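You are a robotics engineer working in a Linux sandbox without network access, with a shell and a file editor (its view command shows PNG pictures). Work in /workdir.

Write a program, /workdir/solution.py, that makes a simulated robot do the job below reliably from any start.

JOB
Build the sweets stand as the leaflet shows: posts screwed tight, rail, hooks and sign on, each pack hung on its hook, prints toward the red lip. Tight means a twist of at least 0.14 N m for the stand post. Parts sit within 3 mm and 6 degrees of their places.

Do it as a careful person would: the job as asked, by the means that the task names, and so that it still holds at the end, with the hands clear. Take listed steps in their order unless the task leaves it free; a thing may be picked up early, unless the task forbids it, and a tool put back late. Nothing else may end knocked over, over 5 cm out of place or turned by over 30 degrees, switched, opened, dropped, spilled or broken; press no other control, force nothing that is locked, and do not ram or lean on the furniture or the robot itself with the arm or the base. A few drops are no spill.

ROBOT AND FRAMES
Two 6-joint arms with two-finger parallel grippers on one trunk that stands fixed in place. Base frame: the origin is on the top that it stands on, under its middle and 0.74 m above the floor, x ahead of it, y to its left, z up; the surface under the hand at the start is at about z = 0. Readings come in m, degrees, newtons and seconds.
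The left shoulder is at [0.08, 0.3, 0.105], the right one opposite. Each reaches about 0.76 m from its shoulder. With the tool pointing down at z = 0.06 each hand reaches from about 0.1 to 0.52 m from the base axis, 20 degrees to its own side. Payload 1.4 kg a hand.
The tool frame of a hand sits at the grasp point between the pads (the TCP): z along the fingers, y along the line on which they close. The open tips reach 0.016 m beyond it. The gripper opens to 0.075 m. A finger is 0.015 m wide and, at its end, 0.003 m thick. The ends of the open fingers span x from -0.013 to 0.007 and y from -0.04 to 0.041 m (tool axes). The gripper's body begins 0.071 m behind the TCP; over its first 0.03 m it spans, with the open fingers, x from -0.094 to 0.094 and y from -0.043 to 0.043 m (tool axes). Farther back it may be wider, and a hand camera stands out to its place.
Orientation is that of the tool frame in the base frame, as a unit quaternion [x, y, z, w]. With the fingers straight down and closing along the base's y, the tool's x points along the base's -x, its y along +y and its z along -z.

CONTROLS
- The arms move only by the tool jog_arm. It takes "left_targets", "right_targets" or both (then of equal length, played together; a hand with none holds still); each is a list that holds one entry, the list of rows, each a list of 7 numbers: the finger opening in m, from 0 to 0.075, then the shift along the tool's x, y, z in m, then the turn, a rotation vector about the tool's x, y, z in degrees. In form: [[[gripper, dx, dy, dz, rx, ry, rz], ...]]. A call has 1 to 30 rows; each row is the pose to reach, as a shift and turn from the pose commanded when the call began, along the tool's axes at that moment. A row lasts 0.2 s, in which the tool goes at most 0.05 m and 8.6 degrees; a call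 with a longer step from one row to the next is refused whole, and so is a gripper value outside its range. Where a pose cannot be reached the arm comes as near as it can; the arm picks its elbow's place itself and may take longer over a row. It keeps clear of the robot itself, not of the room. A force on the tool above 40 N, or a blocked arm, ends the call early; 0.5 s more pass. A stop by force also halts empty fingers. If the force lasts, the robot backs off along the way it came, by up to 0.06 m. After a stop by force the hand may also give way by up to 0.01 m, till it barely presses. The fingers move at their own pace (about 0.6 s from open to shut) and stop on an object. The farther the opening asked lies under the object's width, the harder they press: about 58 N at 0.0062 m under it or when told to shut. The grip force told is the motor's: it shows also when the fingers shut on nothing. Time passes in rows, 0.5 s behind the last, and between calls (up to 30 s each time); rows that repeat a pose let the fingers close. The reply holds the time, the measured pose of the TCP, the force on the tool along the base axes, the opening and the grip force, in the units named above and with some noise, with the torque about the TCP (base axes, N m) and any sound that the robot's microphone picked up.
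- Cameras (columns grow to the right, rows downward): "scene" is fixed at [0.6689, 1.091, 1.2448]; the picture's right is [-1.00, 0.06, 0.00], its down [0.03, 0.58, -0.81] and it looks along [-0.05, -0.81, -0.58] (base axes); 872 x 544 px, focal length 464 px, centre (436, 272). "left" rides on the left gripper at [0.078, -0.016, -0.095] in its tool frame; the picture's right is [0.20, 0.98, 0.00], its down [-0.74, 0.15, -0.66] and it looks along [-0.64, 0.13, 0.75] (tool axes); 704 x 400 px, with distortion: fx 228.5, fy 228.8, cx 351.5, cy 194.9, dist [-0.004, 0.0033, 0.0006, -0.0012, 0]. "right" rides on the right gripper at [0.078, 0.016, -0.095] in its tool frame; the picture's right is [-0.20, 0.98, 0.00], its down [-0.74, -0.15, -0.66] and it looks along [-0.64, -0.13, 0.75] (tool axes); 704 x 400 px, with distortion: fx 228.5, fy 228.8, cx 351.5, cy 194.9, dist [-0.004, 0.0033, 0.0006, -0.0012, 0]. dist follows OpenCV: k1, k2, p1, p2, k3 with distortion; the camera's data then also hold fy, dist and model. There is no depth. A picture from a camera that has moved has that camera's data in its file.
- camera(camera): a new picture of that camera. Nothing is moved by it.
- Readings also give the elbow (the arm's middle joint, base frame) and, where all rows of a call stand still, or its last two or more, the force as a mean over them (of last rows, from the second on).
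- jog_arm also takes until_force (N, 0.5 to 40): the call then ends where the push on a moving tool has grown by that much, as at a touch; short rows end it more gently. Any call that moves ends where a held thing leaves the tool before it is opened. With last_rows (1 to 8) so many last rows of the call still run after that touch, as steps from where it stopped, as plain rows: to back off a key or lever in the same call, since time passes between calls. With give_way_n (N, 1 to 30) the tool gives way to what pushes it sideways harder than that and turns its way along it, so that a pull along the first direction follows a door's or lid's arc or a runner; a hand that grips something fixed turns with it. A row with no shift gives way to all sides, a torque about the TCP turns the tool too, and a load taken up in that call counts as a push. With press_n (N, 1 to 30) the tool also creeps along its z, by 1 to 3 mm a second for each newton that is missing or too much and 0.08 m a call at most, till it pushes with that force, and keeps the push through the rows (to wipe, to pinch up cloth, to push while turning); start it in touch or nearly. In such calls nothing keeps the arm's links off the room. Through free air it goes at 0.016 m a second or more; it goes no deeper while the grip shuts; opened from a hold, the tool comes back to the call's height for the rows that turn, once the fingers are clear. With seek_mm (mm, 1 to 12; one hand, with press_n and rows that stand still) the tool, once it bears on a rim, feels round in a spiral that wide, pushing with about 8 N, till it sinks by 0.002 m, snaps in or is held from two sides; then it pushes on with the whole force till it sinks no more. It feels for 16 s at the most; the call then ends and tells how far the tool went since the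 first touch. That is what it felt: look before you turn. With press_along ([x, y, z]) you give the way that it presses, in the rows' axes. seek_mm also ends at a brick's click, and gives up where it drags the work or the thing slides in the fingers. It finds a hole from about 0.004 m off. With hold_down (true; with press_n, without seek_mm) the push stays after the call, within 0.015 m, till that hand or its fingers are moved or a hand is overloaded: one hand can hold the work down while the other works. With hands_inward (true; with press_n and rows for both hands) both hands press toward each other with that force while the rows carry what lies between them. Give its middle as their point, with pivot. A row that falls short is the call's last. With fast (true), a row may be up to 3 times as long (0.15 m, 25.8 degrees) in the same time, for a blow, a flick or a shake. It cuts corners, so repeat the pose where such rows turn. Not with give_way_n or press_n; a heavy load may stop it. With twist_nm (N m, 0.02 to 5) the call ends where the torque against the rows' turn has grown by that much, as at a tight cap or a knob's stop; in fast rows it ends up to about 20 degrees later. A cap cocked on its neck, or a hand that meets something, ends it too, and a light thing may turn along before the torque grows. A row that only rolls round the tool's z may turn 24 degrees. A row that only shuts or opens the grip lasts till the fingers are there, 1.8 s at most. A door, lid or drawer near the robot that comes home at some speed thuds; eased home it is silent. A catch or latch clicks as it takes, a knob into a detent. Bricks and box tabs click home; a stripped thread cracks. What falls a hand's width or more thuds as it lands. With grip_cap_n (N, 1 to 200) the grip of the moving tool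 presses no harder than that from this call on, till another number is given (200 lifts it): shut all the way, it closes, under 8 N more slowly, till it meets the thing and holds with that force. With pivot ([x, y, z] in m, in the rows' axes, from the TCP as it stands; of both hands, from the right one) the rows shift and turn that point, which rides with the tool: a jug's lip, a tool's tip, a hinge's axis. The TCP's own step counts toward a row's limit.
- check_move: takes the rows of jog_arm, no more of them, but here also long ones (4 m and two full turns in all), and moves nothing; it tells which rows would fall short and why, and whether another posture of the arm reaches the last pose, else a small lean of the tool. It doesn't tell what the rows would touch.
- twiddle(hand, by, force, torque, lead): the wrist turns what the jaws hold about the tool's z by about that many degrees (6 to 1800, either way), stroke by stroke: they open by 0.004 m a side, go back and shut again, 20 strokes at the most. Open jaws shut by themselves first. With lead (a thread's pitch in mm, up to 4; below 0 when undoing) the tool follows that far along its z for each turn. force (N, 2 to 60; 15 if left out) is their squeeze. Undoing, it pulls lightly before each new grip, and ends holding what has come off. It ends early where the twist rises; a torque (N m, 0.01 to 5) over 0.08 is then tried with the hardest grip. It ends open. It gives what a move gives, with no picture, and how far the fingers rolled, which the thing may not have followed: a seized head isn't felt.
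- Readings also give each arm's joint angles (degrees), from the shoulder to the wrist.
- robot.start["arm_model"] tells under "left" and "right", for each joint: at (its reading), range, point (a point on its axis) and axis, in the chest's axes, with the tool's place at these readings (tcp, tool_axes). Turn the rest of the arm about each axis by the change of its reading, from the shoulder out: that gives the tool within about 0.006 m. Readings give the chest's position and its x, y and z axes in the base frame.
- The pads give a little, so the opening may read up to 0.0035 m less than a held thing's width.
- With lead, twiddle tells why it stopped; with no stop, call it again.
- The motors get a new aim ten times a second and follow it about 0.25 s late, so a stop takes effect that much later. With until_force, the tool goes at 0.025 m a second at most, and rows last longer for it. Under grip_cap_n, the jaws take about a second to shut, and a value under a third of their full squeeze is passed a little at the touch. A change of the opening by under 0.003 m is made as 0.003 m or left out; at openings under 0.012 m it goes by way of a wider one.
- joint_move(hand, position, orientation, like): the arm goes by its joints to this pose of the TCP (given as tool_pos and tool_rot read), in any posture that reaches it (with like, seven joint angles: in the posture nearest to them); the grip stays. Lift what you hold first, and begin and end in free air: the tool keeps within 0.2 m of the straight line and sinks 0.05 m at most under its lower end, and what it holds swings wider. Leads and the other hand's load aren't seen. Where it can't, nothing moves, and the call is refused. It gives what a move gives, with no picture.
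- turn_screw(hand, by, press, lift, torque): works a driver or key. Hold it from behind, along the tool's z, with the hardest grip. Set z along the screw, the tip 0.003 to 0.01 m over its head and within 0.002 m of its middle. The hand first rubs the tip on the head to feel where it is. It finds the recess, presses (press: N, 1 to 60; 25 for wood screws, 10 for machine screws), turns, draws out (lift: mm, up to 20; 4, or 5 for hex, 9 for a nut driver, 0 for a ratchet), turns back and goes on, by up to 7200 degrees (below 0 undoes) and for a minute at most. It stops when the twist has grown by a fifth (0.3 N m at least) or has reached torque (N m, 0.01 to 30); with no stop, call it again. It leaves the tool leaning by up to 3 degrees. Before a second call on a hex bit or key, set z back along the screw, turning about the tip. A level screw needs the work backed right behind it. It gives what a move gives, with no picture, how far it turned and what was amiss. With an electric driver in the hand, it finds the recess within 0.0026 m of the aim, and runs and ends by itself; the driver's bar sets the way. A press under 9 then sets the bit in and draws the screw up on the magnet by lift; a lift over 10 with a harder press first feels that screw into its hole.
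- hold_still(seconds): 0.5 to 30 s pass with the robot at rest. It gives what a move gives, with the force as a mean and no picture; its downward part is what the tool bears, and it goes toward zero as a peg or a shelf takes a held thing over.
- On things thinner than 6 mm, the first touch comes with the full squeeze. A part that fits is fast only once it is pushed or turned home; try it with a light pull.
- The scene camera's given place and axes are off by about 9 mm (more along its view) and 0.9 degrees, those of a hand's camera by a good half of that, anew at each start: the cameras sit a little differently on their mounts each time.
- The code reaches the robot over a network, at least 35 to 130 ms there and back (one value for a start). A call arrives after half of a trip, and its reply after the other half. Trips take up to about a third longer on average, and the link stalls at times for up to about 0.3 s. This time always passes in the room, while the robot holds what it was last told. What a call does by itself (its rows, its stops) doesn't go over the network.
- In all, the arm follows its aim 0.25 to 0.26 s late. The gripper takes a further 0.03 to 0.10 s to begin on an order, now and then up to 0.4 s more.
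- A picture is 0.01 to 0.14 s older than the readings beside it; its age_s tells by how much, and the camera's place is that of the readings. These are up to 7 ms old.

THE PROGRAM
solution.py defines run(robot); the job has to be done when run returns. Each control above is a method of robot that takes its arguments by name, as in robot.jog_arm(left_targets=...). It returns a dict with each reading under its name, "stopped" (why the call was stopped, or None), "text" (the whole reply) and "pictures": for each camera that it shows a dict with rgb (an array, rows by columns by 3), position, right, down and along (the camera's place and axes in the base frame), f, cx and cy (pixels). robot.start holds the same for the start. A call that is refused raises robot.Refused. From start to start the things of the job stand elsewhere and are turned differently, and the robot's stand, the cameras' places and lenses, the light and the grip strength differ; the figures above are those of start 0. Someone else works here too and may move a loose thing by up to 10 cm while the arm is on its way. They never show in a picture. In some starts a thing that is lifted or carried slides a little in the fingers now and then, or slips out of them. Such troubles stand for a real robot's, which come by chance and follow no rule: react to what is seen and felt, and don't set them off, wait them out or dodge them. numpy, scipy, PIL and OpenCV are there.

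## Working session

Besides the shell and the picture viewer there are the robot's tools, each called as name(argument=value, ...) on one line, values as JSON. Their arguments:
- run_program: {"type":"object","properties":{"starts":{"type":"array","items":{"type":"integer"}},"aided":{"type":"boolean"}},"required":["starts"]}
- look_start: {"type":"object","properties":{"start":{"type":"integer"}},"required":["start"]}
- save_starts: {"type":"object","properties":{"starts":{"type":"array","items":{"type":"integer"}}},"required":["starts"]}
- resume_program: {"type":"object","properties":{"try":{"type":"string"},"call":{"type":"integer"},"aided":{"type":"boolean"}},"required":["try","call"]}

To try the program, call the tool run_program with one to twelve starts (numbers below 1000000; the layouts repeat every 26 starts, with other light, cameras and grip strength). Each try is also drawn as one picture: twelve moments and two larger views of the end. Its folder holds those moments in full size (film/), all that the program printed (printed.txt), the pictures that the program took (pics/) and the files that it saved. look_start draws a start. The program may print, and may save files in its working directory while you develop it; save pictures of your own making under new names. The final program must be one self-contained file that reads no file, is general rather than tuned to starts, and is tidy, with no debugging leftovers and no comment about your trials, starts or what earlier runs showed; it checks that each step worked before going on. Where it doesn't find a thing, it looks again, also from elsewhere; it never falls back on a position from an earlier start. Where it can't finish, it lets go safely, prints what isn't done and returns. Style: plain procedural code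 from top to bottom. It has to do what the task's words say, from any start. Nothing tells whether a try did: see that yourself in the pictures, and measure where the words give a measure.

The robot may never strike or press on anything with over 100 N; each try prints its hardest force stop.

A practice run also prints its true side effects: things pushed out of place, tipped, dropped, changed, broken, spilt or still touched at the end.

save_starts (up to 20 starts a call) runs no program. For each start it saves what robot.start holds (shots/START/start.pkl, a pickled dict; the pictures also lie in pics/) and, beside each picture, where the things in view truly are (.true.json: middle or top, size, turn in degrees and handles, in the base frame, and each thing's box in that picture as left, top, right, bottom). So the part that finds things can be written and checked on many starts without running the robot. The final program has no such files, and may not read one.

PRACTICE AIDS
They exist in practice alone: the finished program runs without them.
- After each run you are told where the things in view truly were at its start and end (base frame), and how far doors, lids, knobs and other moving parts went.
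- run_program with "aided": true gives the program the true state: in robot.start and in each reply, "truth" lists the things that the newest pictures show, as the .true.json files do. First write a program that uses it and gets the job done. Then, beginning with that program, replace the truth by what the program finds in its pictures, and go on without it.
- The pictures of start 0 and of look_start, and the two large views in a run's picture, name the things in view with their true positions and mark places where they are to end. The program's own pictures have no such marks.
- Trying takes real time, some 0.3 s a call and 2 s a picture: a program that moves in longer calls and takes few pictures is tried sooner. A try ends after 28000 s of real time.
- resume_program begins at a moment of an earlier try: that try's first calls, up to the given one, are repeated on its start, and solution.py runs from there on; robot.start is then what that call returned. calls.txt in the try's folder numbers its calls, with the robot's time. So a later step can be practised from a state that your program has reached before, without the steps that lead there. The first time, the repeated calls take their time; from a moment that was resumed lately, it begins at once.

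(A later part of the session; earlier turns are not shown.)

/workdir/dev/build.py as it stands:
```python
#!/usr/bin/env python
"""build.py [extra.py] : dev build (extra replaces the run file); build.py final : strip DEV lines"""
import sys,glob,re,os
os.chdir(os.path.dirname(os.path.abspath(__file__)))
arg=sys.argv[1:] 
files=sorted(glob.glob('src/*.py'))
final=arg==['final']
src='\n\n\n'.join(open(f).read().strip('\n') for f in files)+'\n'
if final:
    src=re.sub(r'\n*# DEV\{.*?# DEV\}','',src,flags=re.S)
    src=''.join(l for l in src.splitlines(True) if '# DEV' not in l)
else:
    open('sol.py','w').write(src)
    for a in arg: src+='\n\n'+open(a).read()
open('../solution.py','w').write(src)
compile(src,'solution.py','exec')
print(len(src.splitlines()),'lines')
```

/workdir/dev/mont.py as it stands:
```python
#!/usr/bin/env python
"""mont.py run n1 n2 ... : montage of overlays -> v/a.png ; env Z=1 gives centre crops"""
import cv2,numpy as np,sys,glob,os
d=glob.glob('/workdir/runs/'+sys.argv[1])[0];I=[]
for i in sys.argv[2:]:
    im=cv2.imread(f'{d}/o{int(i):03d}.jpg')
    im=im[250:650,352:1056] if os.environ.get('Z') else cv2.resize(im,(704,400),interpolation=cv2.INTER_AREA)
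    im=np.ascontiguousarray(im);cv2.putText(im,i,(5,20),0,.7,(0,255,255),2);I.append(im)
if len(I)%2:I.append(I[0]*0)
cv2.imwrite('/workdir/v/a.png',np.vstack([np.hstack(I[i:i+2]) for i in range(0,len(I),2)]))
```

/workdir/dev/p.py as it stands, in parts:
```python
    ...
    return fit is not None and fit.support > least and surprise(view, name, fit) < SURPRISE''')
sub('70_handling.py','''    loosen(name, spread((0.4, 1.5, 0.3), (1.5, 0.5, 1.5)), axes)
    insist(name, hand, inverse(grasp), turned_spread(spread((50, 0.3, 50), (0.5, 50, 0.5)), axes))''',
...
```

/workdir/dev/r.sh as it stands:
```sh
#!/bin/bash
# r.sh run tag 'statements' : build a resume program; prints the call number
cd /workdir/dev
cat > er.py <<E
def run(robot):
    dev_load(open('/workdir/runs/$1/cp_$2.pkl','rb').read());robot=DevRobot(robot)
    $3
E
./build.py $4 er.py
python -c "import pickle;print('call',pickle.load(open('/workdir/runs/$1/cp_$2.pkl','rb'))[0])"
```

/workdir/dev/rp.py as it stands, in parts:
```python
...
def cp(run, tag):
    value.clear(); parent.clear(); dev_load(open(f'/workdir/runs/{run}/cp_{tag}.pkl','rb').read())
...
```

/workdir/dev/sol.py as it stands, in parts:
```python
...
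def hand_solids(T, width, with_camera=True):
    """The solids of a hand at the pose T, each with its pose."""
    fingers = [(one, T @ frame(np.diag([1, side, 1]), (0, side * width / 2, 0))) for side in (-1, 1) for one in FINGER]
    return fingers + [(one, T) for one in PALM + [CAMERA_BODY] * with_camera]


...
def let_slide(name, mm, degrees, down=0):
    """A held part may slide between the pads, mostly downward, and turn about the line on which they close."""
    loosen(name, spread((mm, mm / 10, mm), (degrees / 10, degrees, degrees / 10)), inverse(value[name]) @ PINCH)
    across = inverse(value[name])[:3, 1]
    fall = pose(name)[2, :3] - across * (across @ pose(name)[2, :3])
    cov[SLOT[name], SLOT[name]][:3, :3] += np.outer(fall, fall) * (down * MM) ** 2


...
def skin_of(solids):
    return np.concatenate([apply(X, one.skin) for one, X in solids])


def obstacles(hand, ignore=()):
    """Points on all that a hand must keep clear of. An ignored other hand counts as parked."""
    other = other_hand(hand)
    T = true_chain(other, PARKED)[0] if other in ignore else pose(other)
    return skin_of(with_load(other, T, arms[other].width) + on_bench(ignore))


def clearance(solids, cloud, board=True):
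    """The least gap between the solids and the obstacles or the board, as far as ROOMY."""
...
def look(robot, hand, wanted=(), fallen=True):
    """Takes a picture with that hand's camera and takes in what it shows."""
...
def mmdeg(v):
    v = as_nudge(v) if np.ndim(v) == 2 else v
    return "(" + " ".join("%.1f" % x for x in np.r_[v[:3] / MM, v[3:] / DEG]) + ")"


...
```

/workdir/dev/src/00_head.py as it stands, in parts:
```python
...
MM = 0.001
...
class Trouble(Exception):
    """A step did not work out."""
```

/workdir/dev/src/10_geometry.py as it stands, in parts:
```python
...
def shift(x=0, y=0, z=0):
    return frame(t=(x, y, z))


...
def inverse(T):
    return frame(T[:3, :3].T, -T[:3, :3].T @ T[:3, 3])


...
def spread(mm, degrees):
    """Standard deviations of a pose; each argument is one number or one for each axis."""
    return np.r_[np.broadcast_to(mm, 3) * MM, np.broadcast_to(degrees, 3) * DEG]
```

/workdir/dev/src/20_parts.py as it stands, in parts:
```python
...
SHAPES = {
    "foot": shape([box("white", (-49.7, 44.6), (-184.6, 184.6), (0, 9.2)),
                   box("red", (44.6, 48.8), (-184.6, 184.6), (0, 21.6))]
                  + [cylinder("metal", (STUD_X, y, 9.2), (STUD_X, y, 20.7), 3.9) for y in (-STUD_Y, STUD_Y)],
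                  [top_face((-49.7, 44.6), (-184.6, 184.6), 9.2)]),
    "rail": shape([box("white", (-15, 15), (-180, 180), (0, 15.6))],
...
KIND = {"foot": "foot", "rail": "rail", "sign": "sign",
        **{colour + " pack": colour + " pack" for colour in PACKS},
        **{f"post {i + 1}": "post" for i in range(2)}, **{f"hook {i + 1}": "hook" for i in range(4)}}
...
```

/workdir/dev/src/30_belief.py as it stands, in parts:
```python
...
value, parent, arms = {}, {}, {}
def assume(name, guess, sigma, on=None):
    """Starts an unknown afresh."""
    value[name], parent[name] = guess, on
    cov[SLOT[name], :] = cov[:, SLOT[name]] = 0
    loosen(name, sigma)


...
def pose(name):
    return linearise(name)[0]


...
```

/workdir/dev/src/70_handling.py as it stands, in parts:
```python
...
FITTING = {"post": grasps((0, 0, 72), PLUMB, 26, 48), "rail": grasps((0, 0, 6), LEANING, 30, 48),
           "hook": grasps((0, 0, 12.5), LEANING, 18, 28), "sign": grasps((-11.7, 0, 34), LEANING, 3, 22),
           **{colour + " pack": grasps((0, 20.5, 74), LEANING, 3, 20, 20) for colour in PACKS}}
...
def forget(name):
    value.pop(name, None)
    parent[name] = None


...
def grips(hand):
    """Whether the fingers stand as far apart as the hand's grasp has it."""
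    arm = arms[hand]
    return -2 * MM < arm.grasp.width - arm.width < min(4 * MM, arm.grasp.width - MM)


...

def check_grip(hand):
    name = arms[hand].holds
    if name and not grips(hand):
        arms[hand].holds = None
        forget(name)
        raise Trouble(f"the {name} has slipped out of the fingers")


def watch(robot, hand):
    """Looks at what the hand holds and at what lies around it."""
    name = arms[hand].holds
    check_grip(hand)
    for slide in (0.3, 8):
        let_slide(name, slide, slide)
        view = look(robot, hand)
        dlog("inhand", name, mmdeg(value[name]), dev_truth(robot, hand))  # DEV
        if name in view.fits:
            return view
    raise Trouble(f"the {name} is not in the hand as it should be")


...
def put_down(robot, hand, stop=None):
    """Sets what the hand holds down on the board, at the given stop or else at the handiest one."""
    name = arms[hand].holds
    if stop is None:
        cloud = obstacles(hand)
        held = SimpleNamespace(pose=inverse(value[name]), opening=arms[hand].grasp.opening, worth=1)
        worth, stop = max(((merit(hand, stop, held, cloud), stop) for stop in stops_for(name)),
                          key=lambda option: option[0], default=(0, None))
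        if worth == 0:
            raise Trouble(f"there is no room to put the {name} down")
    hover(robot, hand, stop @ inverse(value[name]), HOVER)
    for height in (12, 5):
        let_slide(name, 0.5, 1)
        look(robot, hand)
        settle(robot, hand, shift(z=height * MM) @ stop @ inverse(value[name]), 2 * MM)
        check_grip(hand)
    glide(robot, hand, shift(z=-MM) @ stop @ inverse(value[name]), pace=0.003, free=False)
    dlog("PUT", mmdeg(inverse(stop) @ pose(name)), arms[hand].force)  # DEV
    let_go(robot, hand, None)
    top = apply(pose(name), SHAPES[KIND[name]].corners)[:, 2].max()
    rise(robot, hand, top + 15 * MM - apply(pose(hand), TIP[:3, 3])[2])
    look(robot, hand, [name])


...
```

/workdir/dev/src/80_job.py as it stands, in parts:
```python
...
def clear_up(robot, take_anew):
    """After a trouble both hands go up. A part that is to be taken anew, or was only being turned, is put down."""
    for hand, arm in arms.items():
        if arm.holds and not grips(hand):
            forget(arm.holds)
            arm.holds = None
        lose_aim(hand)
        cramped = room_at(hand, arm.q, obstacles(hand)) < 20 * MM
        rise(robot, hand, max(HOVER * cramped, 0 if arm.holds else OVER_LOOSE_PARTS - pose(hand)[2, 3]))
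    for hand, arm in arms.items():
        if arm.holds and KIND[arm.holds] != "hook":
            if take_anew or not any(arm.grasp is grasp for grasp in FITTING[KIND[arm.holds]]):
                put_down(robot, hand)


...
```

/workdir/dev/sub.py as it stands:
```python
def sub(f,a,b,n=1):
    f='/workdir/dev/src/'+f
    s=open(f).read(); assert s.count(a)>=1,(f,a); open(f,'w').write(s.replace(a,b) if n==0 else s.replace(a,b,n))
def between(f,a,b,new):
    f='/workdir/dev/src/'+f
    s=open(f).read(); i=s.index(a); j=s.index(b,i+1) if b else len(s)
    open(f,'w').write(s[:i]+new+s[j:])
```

run_program(starts=[41,42,43,44,45,46,47,48], aided=true)

```text
start 41: the program ran to its end; ended at 921 s after 621 calls; force stops 0; side effects: none; picture: runs/050_start41/film.png
truly, at the start (base frame, m): hook rail middle [0.325, -0.034, 0.016], turned 89.0 degrees; header sign middle [0.4, -0.034, 0.037], turned 91.0 degrees; display hook middle [0.362, 0.211, 0.028], turned 90.0 degrees; haw flakes pack middle [0.27, -0.279, 0.056], turned 94.0 degrees; display hook middle [0.362, 0.266, 0.028], turned 90.0 degrees; mint drops pack middle [0.355, -0.369, 0.056], turned 87.0 degrees; display hook middle [0.277, 0.211, 0.028], turned 90.0 degrees; ginger candy pack middle [0.27, -0.369, 0.056], turned 92.0 degrees; display hook middle [0.277, 0.266, 0.028], turned 90.0 degrees; plum candy pack middle [0.355, -0.279, 0.056], turned 85.0 degrees; stand post middle [0.17, -0.279, 0.072], turned 90.0 degrees; stand post middle [0.17, 0.211, 0.072], turned 90.0 degrees; hook block middle [0.293, 0.239, 0.017], turned 90.0 degrees; spice box middle [0.355, 0.517, 0.035], turned 87.0 degrees; sesame paste jar middle [0.235, 0.52, 0.033], turned 94.0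 degrees; sweets stand board middle [0.285, -0.034, 0.004], turned 90.0 degrees
truly, at the end (base frame, m): hook rail middle [0.198, -0.035, 0.122], turned 90.0 degrees; header sign middle [0.197, -0.034, 0.159], turned 90.0 degrees; display hook middle [0.226, 0.082, 0.13], turned 90.0 degrees; haw flakes pack middle [0.238, -0.151, 0.101], turned 90.0 degrees; ginger candy pack middle [0.237, 0.004, 0.102], turned 90.0 degrees; display hook middle [0.226, -0.152, 0.13], turned 90.0 degrees; plum candy pack middle [0.237, 0.082, 0.102], turned 91.0 degrees; stand post middle [0.197, 0.13, 0.082], turned 94.0 degrees; hook block middle [0.292, 0.238, 0.017], turned 90.0 degrees; spice box middle [0.355, 0.517, 0.035], turned 87.0 degrees; sesame paste jar middle [0.235, 0.52, 0.033], turned 94.0 degrees; sweets stand board middle [0.285, -0.035, 0.004], turned 90.0 degrees; stand foot middle [0.224, -0.035, 0.019], turned 90.0 degrees; tea box middle [0.365, 0.62, 0.038], turned 96.0 degrees; chilli paste jar middle [0.245, 0.62, 0.037], turned 86.0 degrees; bag tray middle [0.145, -0.625, 0.022], turned 90.0 degrees
Trouble: the purple pack has slipped out of the fingers

start 42: the program ran to its end; ended at 911 s after 583 calls; force stops 0; side effects: none; picture: runs/050_start42/film.png
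truly, at the start (base frame, m): hook rail middle [0.325, -0.034, 0.016], turned 89.0 degrees; header sign middle [0.4, -0.034, 0.037], turned 91.0 degrees; display hook middle [0.362, 0.211, 0.028], turned 90.0 degrees; haw flakes pack middle [0.27, -0.279, 0.056], turned 94.0 degrees; display hook middle [0.362, 0.266, 0.028], turned 90.0 degrees; mint drops pack middle [0.355, -0.369, 0.056], turned 87.0 degrees; display hook middle [0.277, 0.211, 0.028], turned 90.0 degrees; ginger candy pack middle [0.27, -0.369, 0.056], turned 92.0 degrees; display hook middle [0.277, 0.266, 0.028], turned 90.0 degrees; plum candy pack middle [0.355, -0.279, 0.056], turned 85.0 degrees; stand post middle [0.17, -0.279, 0.072], turned 90.0 degrees; stand post middle [0.17, 0.211, 0.072], turned 90.0 degrees; hook block middle [0.293, 0.238, 0.017], turned 90.0 degrees; spice box middle [0.355, 0.517, 0.035], turned 87.0 degrees; sesame paste jar middle [0.235, 0.52, 0.033], turned 94.0 degrees; sweets stand board middle [0.285, -0.034, 0.004], turned 90.0 degrees
truly, at the end (base frame, m): hook rail middle [0.197, -0.034, 0.122], turned 90.0 degrees; header sign middle [0.196, -0.035, 0.159], turned 90.0 degrees; display hook middle [0.225, 0.082, 0.13], turned 90.0 degrees; haw flakes pack middle [0.236, -0.151, 0.101], turned 91.0 degrees; display hook middle [0.225, 0.005, 0.13], turned 90.0 degrees; mint drops pack middle [0.237, -0.073, 0.102], turned 90.0 degrees; display hook middle [0.225, -0.073, 0.13], turned 90.0 degrees; ginger candy pack middle [0.237, 0.005, 0.102], turned 90.0 degrees; display hook middle [0.225, -0.151, 0.13], turned 90.0 degrees; plum candy pack middle [0.235, 0.082, 0.101], turned 90.0 degrees; stand post middle [0.197, -0.2, 0.082], turned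 75.0 degrees; stand post middle [0.197, 0.13, 0.082], turned 96.0 degrees; hook block middle [0.292, 0.238, 0.017], turned 90.0 degrees; spice box middle [0.355, 0.517, 0.035], turned 87.0 degrees; sesame paste jar middle [0.235, 0.52, 0.033], turned 94.0 degrees; sweets stand board middle [0.285, -0.035, 0.004], turned 90.0 degrees

start 43: the program ran to its end; ended at 822 s after 554 calls; force stops 0; side effects: none; picture: runs/050_start43/film.png
truly, at the start (base frame, m): hook rail middle [0.325, -0.034, 0.016], turned 89.0 degrees; header sign middle [0.4, -0.034, 0.037], turned 91.0 degrees; display hook middle [0.362, 0.211, 0.028], turned 90.0 degrees; haw flakes pack middle [0.27, -0.279, 0.056], turned 94.0 degrees; display hook middle [0.362, 0.266, 0.028], turned 90.0 degrees; mint drops pack middle [0.355, -0.369, 0.056], turned 87.0 degrees; ginger candy pack middle [0.27, -0.369, 0.056], turned 92.0 degrees; display hook middle [0.277, 0.266, 0.028], turned 90.0 degrees; plum candy pack middle [0.355, -0.279, 0.056], turned 85.0 degrees; stand post middle [0.17, -0.279, 0.072], turned 90.0 degrees; stand post middle [0.17, 0.211, 0.072], turned 90.0 degrees; hook block middle [0.293, 0.238, 0.017], turned 90.0 degrees; spice box middle [0.355, 0.517, 0.035], turned 87.0 degrees; sesame paste jar middle [0.235, 0.52, 0.033], turned 94.0 degrees; sweets stand board middle [0.285, -0.034, 0.004], turned 90.0 degrees; stand foot middle [0.225, -0.034, 0.019], turned 90.0 degrees
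truly, at the end (base frame, m): hook rail middle [0.198, -0.034, 0.122], turned 90.0 degrees; header sign middle [0.197, -0.034, 0.159], turned 90.0 degrees; display hook middle [0.225, 0.005, 0.13], turned 90.0 degrees; haw flakes pack middle [0.238, -0.152, 0.102], turned 90.0 degrees; display hook middle [0.225, 0.083, 0.13], turned 90.0 degrees; mint drops pack middle [0.238, -0.073, 0.101], turned 90.0 degrees; display hook middle [0.225, -0.073, 0.13], turned 90.0 degrees; ginger candy pack middle [0.238, 0.005, 0.102], turned 90.0 degrees; display hook middle [0.225, -0.151, 0.13], turned 90.0 degrees; plum candy pack middle [0.238, 0.083, 0.102], turned 90.0 degrees; stand post middle [0.198, -0.2, 0.082], turned 116.0 degrees; stand post middle [0.197, 0.13, 0.082], turned 100.0 degrees; hook block middle [0.292, 0.238, 0.017], turned 90.0 degrees; spice box middle [0.355, 0.517, 0.035], turned 87.0 degrees; sesame paste jar middle [0.235, 0.52, 0.033], turned 94.0 degrees; sweets stand board middle [0.285, -0.035, 0.004], turned 90.0 degrees

start 44: the program ran to its end; ended at 900 s after 574 calls; force stops 0; side effects: none; picture: runs/050_start44/film.png
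truly, at the start (base frame, m): hook rail middle [0.325, -0.034, 0.016], turned 89.0 degrees; header sign middle [0.4, -0.034, 0.037], turned 91.0 degrees; display hook middle [0.362, 0.211, 0.028], turned 90.0 degrees; haw flakes pack middle [0.27, -0.279, 0.056], turned 94.0 degrees; display hook middle [0.362, 0.266, 0.028], turned 90.0 degrees; mint drops pack middle [0.355, -0.369, 0.056], turned 87.0 degrees; display hook middle [0.277, 0.211, 0.028], turned 90.0 degrees; ginger candy pack middle [0.27, -0.369, 0.056], turned 92.0 degrees; display hook middle [0.277, 0.266, 0.028], turned 90.0 degrees; plum candy pack middle [0.355, -0.279, 0.056], turned 85.0 degrees; stand post middle [0.17, -0.279, 0.072], turned 90.0 degrees; stand post middle [0.17, 0.211, 0.072], turned 90.0 degrees; hook block middle [0.293, 0.238, 0.017], turned 90.0 degrees; spice box middle [0.355, 0.517, 0.035], turned 87.0 degrees; sesame paste jar middle [0.235, 0.52, 0.033], turned 94.0 degrees; sweets stand board middle [0.285, -0.034, 0.004], turned 90.0 degrees
truly, at the end (base frame, m): hook rail middle [0.198, -0.035, 0.122], turned 90.0 degrees; header sign middle [0.197, -0.034, 0.159], turned 90.0 degrees; display hook middle [0.226, 0.003, 0.13], turned 90.0 degrees; haw flakes pack middle [0.238, -0.153, 0.102], turned 91.0 degrees; display hook middle [0.226, 0.082, 0.13], turned 90.0 degrees; mint drops pack middle [0.237, -0.075, 0.101], turned 90.0 degrees; display hook middle [0.226, -0.075, 0.13], turned 90.0 degrees; ginger candy pack middle [0.238, 0.003, 0.101], turned 90.0 degrees; display hook middle [0.227, -0.152, 0.13], turned 90.0 degrees; plum candy pack middle [0.238, 0.082, 0.102], turned 90.0 degrees; stand post middle [0.198, -0.2, 0.082], turned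 79.0 degrees; stand post middle [0.197, 0.13, 0.082], turned 81.0 degrees; hook block middle [0.292, 0.238, 0.017], turned 90.0 degrees; spice box middle [0.355, 0.517, 0.035], turned 87.0 degrees; sesame paste jar middle [0.235, 0.52, 0.033], turned 94.0 degrees; sweets stand board middle [0.285, -0.035, 0.004], turned 90.0 degrees

start 45: the program ran to its end; ended at 888 s after 613 calls; force stops 0; side effects: none; picture: runs/050_start45/film.png
truly, at the start (base frame, m): hook rail middle [0.325, -0.034, 0.016], turned 89.0 degrees; header sign middle [0.4, -0.034, 0.037], turned 91.0 degrees; display hook middle [0.362, 0.211, 0.028], turned 90.0 degrees; haw flakes pack middle [0.27, -0.279, 0.056], turned 94.0 degrees; display hook middle [0.362, 0.266, 0.028], turned 90.0 degrees; mint drops pack middle [0.355, -0.369, 0.056], turned 87.0 degrees; display hook middle [0.277, 0.211, 0.028], turned 90.0 degrees; ginger candy pack middle [0.27, -0.369, 0.056], turned 92.0 degrees; display hook middle [0.277, 0.266, 0.028], turned 90.0 degrees; plum candy pack middle [0.355, -0.279, 0.056], turned 85.0 degrees; stand post middle [0.17, -0.279, 0.072], turned 92.0 degrees; stand post middle [0.17, 0.211, 0.072], turned 90.0 degrees; hook block middle [0.293, 0.238, 0.017], turned 90.0 degrees; spice box middle [0.355, 0.517, 0.035], turned 87.0 degrees; sesame paste jar middle [0.235, 0.52, 0.033], turned 94.0 degrees; sweets stand board middle [0.285, -0.034, 0.004], turned 90.0 degrees
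truly, at the end (base frame, m): hook rail middle [0.199, -0.034, 0.122], turned 90.0 degrees; header sign middle [0.197, -0.034, 0.159], turned 90.0 degrees; display hook middle [0.226, 0.083, 0.13], turned 90.0 degrees; haw flakes pack middle [0.237, -0.151, 0.101], turned 90.0 degrees; display hook middle [0.226, 0.005, 0.13], turned 90.0 degrees; display hook middle [0.226, -0.074, 0.13], turned 90.0 degrees; ginger candy pack middle [0.238, 0.005, 0.102], turned 89.0 degrees; display hook middle [0.226, -0.151, 0.13], turned 90.0 degrees; plum candy pack middle [0.239, 0.083, 0.102], turned 90.0 degrees; stand post middle [0.198, -0.2, 0.082], turned 79.0 degrees; stand post middle [0.198, 0.13, 0.082], turned 98.0 degrees; hook block middle [0.293, 0.238, 0.017], turned 90.0 degrees; spice box middle [0.355, 0.517, 0.035], turned 87.0 degrees; sesame paste jar middle [0.235, 0.52, 0.033], turned 94.0 degrees; sweets stand board middle [0.285, -0.035, 0.004], turned 90.0 degrees; stand foot middle [0.224, -0.035, 0.019], turned 90.0 degrees
Trouble: the hook 4 did not go into its hole

start 46: the program ran to its end; ended at 882 s after 577 calls; force stops 0; side effects: none; picture: runs/050_start46/film.png
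truly, at the start (base frame, m): hook rail middle [0.325, -0.034, 0.016], turned 89.0 degrees; header sign middle [0.4, -0.034, 0.037], turned 91.0 degrees; display hook middle [0.362, 0.211, 0.028], turned 90.0 degrees; haw flakes pack middle [0.27, -0.279, 0.056], turned 94.0 degrees; display hook middle [0.362, 0.266, 0.028], turned 90.0 degrees; mint drops pack middle [0.355, -0.369, 0.056], turned 87.0 degrees; display hook middle [0.277, 0.211, 0.028], turned 90.0 degrees; ginger candy pack middle [0.27, -0.369, 0.056], turned 92.0 degrees; display hook middle [0.277, 0.266, 0.028], turned 90.0 degrees; plum candy pack middle [0.355, -0.279, 0.056], turned 85.0 degrees; stand post middle [0.17, -0.279, 0.072], turned 90.0 degrees; stand post middle [0.17, 0.211, 0.072], turned 90.0 degrees; hook block middle [0.293, 0.238, 0.017], turned 90.0 degrees; spice box middle [0.355, 0.517, 0.035], turned 87.0 degrees; sesame paste jar middle [0.235, 0.52, 0.033], turned 94.0 degrees; sweets stand board middle [0.285, -0.034, 0.004], turned 90.0 degrees
truly, at the end (base frame, m): hook rail middle [0.198, -0.035, 0.122], turned 90.0 degrees; header sign middle [0.197, -0.035, 0.159], turned 90.0 degrees; display hook middle [0.226, 0.082, 0.13], turned 90.0 degrees; haw flakes pack middle [0.236, -0.152, 0.101], turned 90.0 degrees; display hook middle [0.226, 0.004, 0.13], turned 90.0 degrees; mint drops pack middle [0.237, -0.074, 0.101], turned 90.0 degrees; display hook middle [0.226, -0.074, 0.13], turned 90.0 degrees; ginger candy pack middle [0.237, 0.004, 0.101], turned 90.0 degrees; display hook middle [0.226, -0.152, 0.13], turned 90.0 degrees; plum candy pack middle [0.238, 0.083, 0.102], turned 90.0 degrees; stand post middle [0.198, -0.2, 0.082], turned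 90.0 degrees; stand post middle [0.198, 0.13, 0.082], turned 100.0 degrees; hook block middle [0.292, 0.238, 0.017], turned 90.0 degrees; spice box middle [0.355, 0.517, 0.035], turned 87.0 degrees; sesame paste jar middle [0.235, 0.52, 0.033], turned 94.0 degrees; sweets stand board middle [0.285, -0.034, 0.004], turned 90.0 degrees

start 47: the program ran to its end; ended at 1084 s after 488 calls; force stops 0; side effects: stand post is still touched; picture: runs/050_start47/film.png
truly, at the start (base frame, m): hook rail middle [0.325, -0.034, 0.016], turned 89.0 degrees; header sign middle [0.4, -0.034, 0.037], turned 91.0 degrees; display hook middle [0.362, 0.211, 0.028], turned 90.0 degrees; haw flakes pack middle [0.27, -0.279, 0.056], turned 94.0 degrees; display hook middle [0.362, 0.266, 0.028], turned 90.0 degrees; mint drops pack middle [0.355, -0.369, 0.056], turned 87.0 degrees; display hook middle [0.277, 0.211, 0.028], turned 90.0 degrees; ginger candy pack middle [0.27, -0.369, 0.056], turned 92.0 degrees; display hook middle [0.277, 0.266, 0.028], turned 90.0 degrees; plum candy pack middle [0.355, -0.279, 0.056], turned 85.0 degrees; stand post middle [0.17, -0.279, 0.072], turned 90.0 degrees; stand post middle [0.17, 0.211, 0.072], turned 90.0 degrees; hook block middle [0.293, 0.238, 0.017], turned 90.0 degrees; spice box middle [0.355, 0.517, 0.035], turned 87.0 degrees; sesame paste jar middle [0.235, 0.52, 0.033], turned 94.0 degrees; sweets stand board middle [0.285, -0.034, 0.004], turned 90.0 degrees
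truly, at the end (base frame, m): hook rail middle [0.325, -0.034, 0.016], turned 89.0 degrees; header sign middle [0.4, -0.034, 0.037], turned 91.0 degrees; display hook middle [0.362, 0.211, 0.028], turned 90.0 degrees; haw flakes pack middle [0.319, -0.22, 0.033], turned 133.0 degrees; display hook middle [0.362, 0.266, 0.028], turned 90.0 degrees; mint drops pack middle [0.294, -0.368, 0.025], turned 92.0 degrees; display hook middle [0.277, 0.211, 0.028], turned 90.0 degrees; ginger candy pack middle [0.212, -0.371, 0.018], turned 92.0 degrees; display hook middle [0.277, 0.266, 0.028], turned 90.0 degrees; plum candy pack middle [0.399, -0.278, 0.018], turned 39.0 degrees; stand post middle [0.39, -0.296, 0.141], turned 17.0 degrees; stand post middle [0.198, 0.131, 0.082], turned 92.0 degrees; hook block middle [0.293, 0.238, 0.017], turned 90.0 degrees; spice box middle [0.355, 0.517, 0.035], turned 87.0 degrees; sweets stand board middle [0.285, -0.034, 0.004], turned 90.0 degrees; stand foot middle [0.225, -0.034, 0.019], turned 90.0 degrees
Trouble: the post 1 has slipped out of the fingers
Trouble: the post is nowhere to be seen
Trouble: the post is nowhere to be seen
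Trouble: the post is nowhere to be seen
Trouble: the post is nowhere to be seen
Trouble: the post is nowhere to be seen
Trouble: the post is nowhere to be seen
Not done: the right post, the rail, the hook at -117 mm, the hook at -39 mm, the hook at 39 mm, the hook at 117 mm, the sign, the purple pack, the yellow pack, the green pack, the red pack, the last check

start 48: the program ran to its end; ended at 842 s after 563 calls; force stops 0; side effects: none; picture: runs/050_start48/film.png
truly, at the start (base frame, m): hook rail middle [0.325, -0.034, 0.016], turned 89.0 degrees; header sign middle [0.4, -0.034, 0.037], turned 91.0 degrees; display hook middle [0.362, 0.211, 0.028], turned 90.0 degrees; haw flakes pack middle [0.27, -0.279, 0.056], turned 94.0 degrees; display hook middle [0.362, 0.266, 0.028], turned 90.0 degrees; mint drops pack middle [0.355, -0.369, 0.056], turned 87.0 degrees; display hook middle [0.277, 0.211, 0.028], turned 90.0 degrees; ginger candy pack middle [0.27, -0.369, 0.056], turned 92.0 degrees; display hook middle [0.277, 0.266, 0.028], turned 90.0 degrees; plum candy pack middle [0.355, -0.279, 0.056], turned 85.0 degrees; stand post middle [0.17, -0.279, 0.072], turned 90.0 degrees; stand post middle [0.17, 0.211, 0.072], turned 90.0 degrees; hook block middle [0.293, 0.238, 0.017], turned 90.0 degrees; spice box middle [0.355, 0.517, 0.035], turned 87.0 degrees; sesame paste jar middle [0.235, 0.52, 0.033], turned 94.0 degrees; sweets stand board middle [0.285, -0.034, 0.004], turned 90.0 degrees
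truly, at the end (base frame, m): hook rail middle [0.198, -0.034, 0.122], turned 90.0 degrees; header sign middle [0.197, -0.034, 0.159], turned 90.0 degrees; display hook middle [0.226, 0.083, 0.13], turned 90.0 degrees; haw flakes pack middle [0.237, -0.151, 0.101], turned 90.0 degrees; display hook middle [0.226, 0.005, 0.13], turned 90.0 degrees; mint drops pack middle [0.238, -0.074, 0.102], turned 90.0 degrees; display hook middle [0.226, -0.073, 0.13], turned 90.0 degrees; ginger candy pack middle [0.237, 0.005, 0.102], turned 90.0 degrees; display hook middle [0.226, -0.151, 0.13], turned 90.0 degrees; stand post middle [0.198, -0.2, 0.082], turned 102.0 degrees; stand post middle [0.198, 0.13, 0.082], turned 86.0 degrees; hook block middle [0.292, 0.238, 0.017], turned 90.0 degrees; spice box middle [0.355, 0.517, 0.035], turned 87.0 degrees; sesame paste jar middle [0.235, 0.52, 0.033], turned 94.0 degrees; sweets stand board middle [0.285, -0.035, 0.004], turned 90.0 degrees; stand foot middle [0.224, -0.035, 0.019], turned 90.0 degrees
```

```bash
cd /workdir/dev; grep -B22 -A6 -m1 "TROUBLE" ../runs/050_start47/log.txt | grep -v label | sed 's/\(TROUBLE[^[]*\).*/\1/' | cut -c1-200; ls ../runs/050_start47 | grep cp_
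```

```text
[99] jog_arm {'twist_nm': 0.2} ['stopped in row 3 (left hand): the torque grew by the amount asked; the commanded pose is now the measured one']
[103] o28 l fot:0.94/1 ral:1.00/0 sin:1.00/1 po2:0.92/1 ho1:1.00/0 ho3:1.00/0 ho4:1.00/0 |
[103] stroke 0 28 True (-0.0 0.0 -0.2 -0.0 0.0 0.0)
[107] CHECKPOINT step2
[107] FETCH post 1 right (-1.1 -0.6 88.0 173.9 46.6 -0.0) pitch 0
[114] o29 r fot:0.93/2 ral:1.00/0 sin:1.00/0 pur:0.97/0 yel:0.91/0 gre:0.93/0 red:0.96/0 po1:0.88/0 |
[118] o30 r fot:1.00/1 ral:1.00/0 sin:1.00/1 pur:0.98/1 yel:0.90/1 gre:0.93/0 red:1.00/0 po1:1.00/0 |
[120] o31 r fot:0.97/2 ral:1.00/1 sin:1.00/0 pur:0.91/3 yel:0.89/0 gre:0.85/0 red:0.92/0 po1:0.93/0 |
[122] grasp off (0.6 0.4 -0.1 0.1 -0.4 0.1)
[123] jog_arm {'grip_cap_n': 200} []
[123] width 0.025
[126] TROUBLE the post 1 has slipped out of the fingers 
[126] CHECKPOINT trouble126
[132] o32 r fot:0.93/1 sin:1.00/0 gre:0.92/0 red:0.87/0 pur:0.57/0 | yel:0.16/0
cp_step0.pkl
cp_step1.pkl
cp_step2.pkl
cp_trouble126.pkl
cp_trouble187.pkl
cp_trouble248.pkl
cp_trouble306.pkl
cp_trouble367.pkl
cp_trouble427.pkl
cp_trouble486.pkl
```

```bash
cd /workdir/dev; sed -n 120,134p ../runs/050_start47/calls.txt | cut -c1-200; python - <<'E'
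from rp import *
cp('050_start47','trouble126'); print(arms['right'].width, mmdeg(pose('right')))
E
./mont.py 050_start47 31 32; grep -B8 -m1 "TROUBLE" ../runs/050_start41/log.txt | grep -v label | sed 's/\(TROUBLE[^[]*\).*\(.plum[^)]*)\).*/\1 \2/' | cut -c1-200
```

```text
120 221.7 s camera
121 222.8 s jog_arm
122 223.8 s jog_arm
123 224.9 s jog_arm
124 226.5 s jog_arm
125 226.5 s camera
126 226.6 s camera
127 227.3 s joint_move
128 229.5 s jog_arm
129 230.3 s joint_move
130 233.0 s jog_arm
131 234.0 s jog_arm
132 234.0 s camera
133 239.6 s jog_arm
134 240.6 s jog_arm
0.0088 (173.0 -276.7 125.6 -89.3 155.8 0.1)
[416] o93 r fot:0.95/3 ral:0.88/0 sin:0.97/1 pur:0.98/1 red:0.85/4 po1:0.94/1 po2:1.00/0 ho1:0.94/2 ho2:0.82/0 ho3:0.98/1 ho4:0.91/0 |
[418] o94 r fot:0.91/3 ral:1.00/0 sin:0.95/1 pur:0.97/1 red:0.89/3 po1:1.00/1 po2:1.00/0 ho1:1.00/1 ho2:0.96/0 ho3:0.88/0 ho4:0.85/0 |
[420] o95 r fot:0.90/1 sin:0.82/1 pur:1.00/1 gre:1.00/4 red:0.87/0 po1:0.85/0 po2:0.97/0 ho1:0.98/2 ho2:0.78/0 ho3:0.84/1 |
[422] grasp off (0.0 0.5 -0.4 -0.2 0.0 0.3)
[423] jog_arm {'grip_cap_n': 20} []
[423] width 0.0027
[424] jog_arm {} ['stopped in row 5 (right hand): the held thing left the tool; the commanded pose is now the measured one']
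[427] TROUBLE the purple pack has slipped out of the fingers  'plum cand', [0.356, -0.266, 0.056], 84.0, 0)
```

View /workdir/v/a.png

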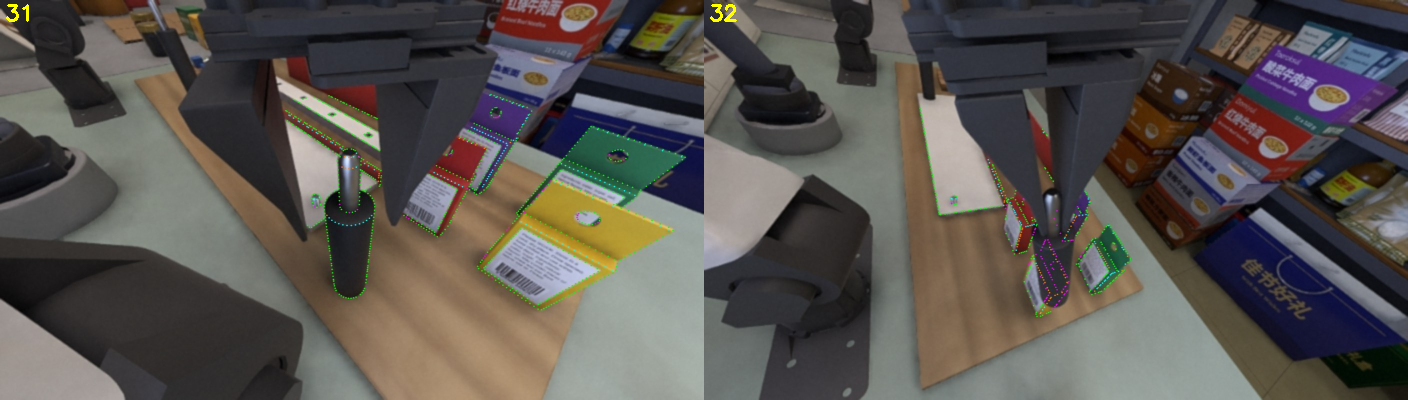

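```bash
cd /workdir/dev; cat > e_.py <<'E'
from sub import *
between('70_handling.py','def check_grip','def watch(','''def caught_higher_up(hand):
    """The fingers have shut on a thinner piece of their part, so it has slid down till the rest is clear of them."""
    arm = arms[hand]
    name, fingers = arm.holds, hand_solids(pose(hand), arm.width)
    skin = skin_of([(one, pose(name)) for one in SHAPES[KIND[name]].solids])
    drop = next((mm for mm in range(60) if clearance(fingers, skin - (0, 0, mm * MM), board=False) > -2 * MM), 0)
    value[name] = inverse(pose(hand)) @ shift(z=-(drop + 4) * MM) @ pose(name)
    let_slide(name, 1.5, 4, down=6)
    arm.grasp = SimpleNamespace(pose=inverse(value[name]), width=arm.width, opening=arm.grasp.opening)


def check_grip(hand):
    name = arms[hand].holds
    if name is None or grips(hand):
        return
    if arms[hand].width > 1.5 * MM:
        caught_higher_up(hand)
        raise Trouble(f"the {name} has slid far through the fingers")
    arms[hand].holds = None
    forget(name)
    raise Trouble(f"the {name} has slipped out of the fingers")


''')
sub('80_job.py','''        if arm.holds and not grips(hand):
            forget(arm.holds)
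            arm.holds = None
''','''        check_grip(hand)
''')
sub('80_job.py','''A part that is to be taken anew, or was only being turned, is put down.''','''A part is put down if it is to be taken anew or can't be fitted as held.''')
sub('70_handling.py','''    if stop is None:
        cloud = obstacles(hand)''','''    if stop is None:
        look(robot, hand)
        cloud = obstacles(hand)''')
E
python e_.py; cat > x47.py <<'E'
def restore():
    c = pickle.load(open('/workdir/runs/050_start47/s031.pkl', 'rb'))
    g = c[6]['right'].grasp
    arms['right'].grasp = next(h for h in FITTING['post'] if np.allclose(h.pose, g.pose))
    assume('post 1', inverse(g.pose), spread(0.5, 0.5), on='right')
    arms['right'].holds = 'post 1'
E
./r.sh 050_start47 trouble126 'restore(); build(robot, STEPS[2:4])' x47.py
```

```text
1957 lines
call 126
```

resume_program(try="050_start47", call=126, aided=true)

```text
start 47: the program ran to its end; ended at 465 s after 139 calls; force stops 0; side effects: none; picture: runs/051_start47/film.png
truly, at the start (base frame, m): hook rail middle [0.325, -0.034, 0.016], turned 89.0 degrees; header sign middle [0.4, -0.034, 0.037], turned 91.0 degrees; display hook middle [0.362, 0.211, 0.028], turned 90.0 degrees; haw flakes pack middle [0.27, -0.279, 0.056], turned 94.0 degrees; display hook middle [0.362, 0.266, 0.028], turned 90.0 degrees; mint drops pack middle [0.355, -0.369, 0.056], turned 87.0 degrees; display hook middle [0.277, 0.211, 0.028], turned 90.0 degrees; ginger candy pack middle [0.27, -0.369, 0.056], turned 92.0 degrees; display hook middle [0.277, 0.266, 0.028], turned 90.0 degrees; plum candy pack middle [0.355, -0.279, 0.056], turned 85.0 degrees; stand post middle [0.17, -0.279, 0.072], turned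 90.0 degrees; stand post middle [0.17, 0.211, 0.072], turned 90.0 degrees; hook block middle [0.293, 0.238, 0.017], turned 90.0 degrees; spice box middle [0.355, 0.517, 0.035], turned 87.0 degrees; sesame paste jar middle [0.235, 0.52, 0.033], turned 94.0 degrees; sweets stand board middle [0.285, -0.034, 0.004], turned 90.0 degrees
truly, at the end (base frame, m): hook rail middle [0.198, -0.034, 0.122], turned 90.0 degrees; header sign middle [0.399, -0.035, 0.037], turned 91.0 degrees; display hook middle [0.362, 0.21, 0.028], turned 90.0 degrees; haw flakes pack middle [0.27, -0.28, 0.056], turned 94.0 degrees; display hook middle [0.362, 0.265, 0.028], turned 90.0 degrees; mint drops pack middle [0.355, -0.37, 0.056], turned 87.0 degrees; display hook middle [0.277, 0.21, 0.028], turned 90.0 degrees; ginger candy pack middle [0.27, -0.37, 0.056], turned 92.0 degrees; display hook middle [0.277, 0.265, 0.028], turned 90.0 degrees; plum candy pack middle [0.355, -0.28, 0.056], turned 85.0 degrees; stand post middle [0.197, -0.2, 0.082], turned 118.0 degrees; stand post middle [0.197, 0.13, 0.082], turned 92.0 degrees; hook block middle [0.292, 0.238, 0.017], turned 90.0 degrees; spice box middle [0.355, 0.517, 0.035], turned 87.0 degrees; sweets stand board middle [0.285, -0.035, 0.004], turned 90.0 degrees; stand foot middle [0.224, -0.035, 0.019], turned 90.0 degrees
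Trouble: the post 1 has slid far through the fingers
```

```bash
cd /workdir/dev; ./build.py final; python lint.py; awk 'length>120' ../solution.py; wc -l ../solution.py
```

```text
1824 lines
unused ['run']
unread fields set()
[]
1824 ../solution.py
```

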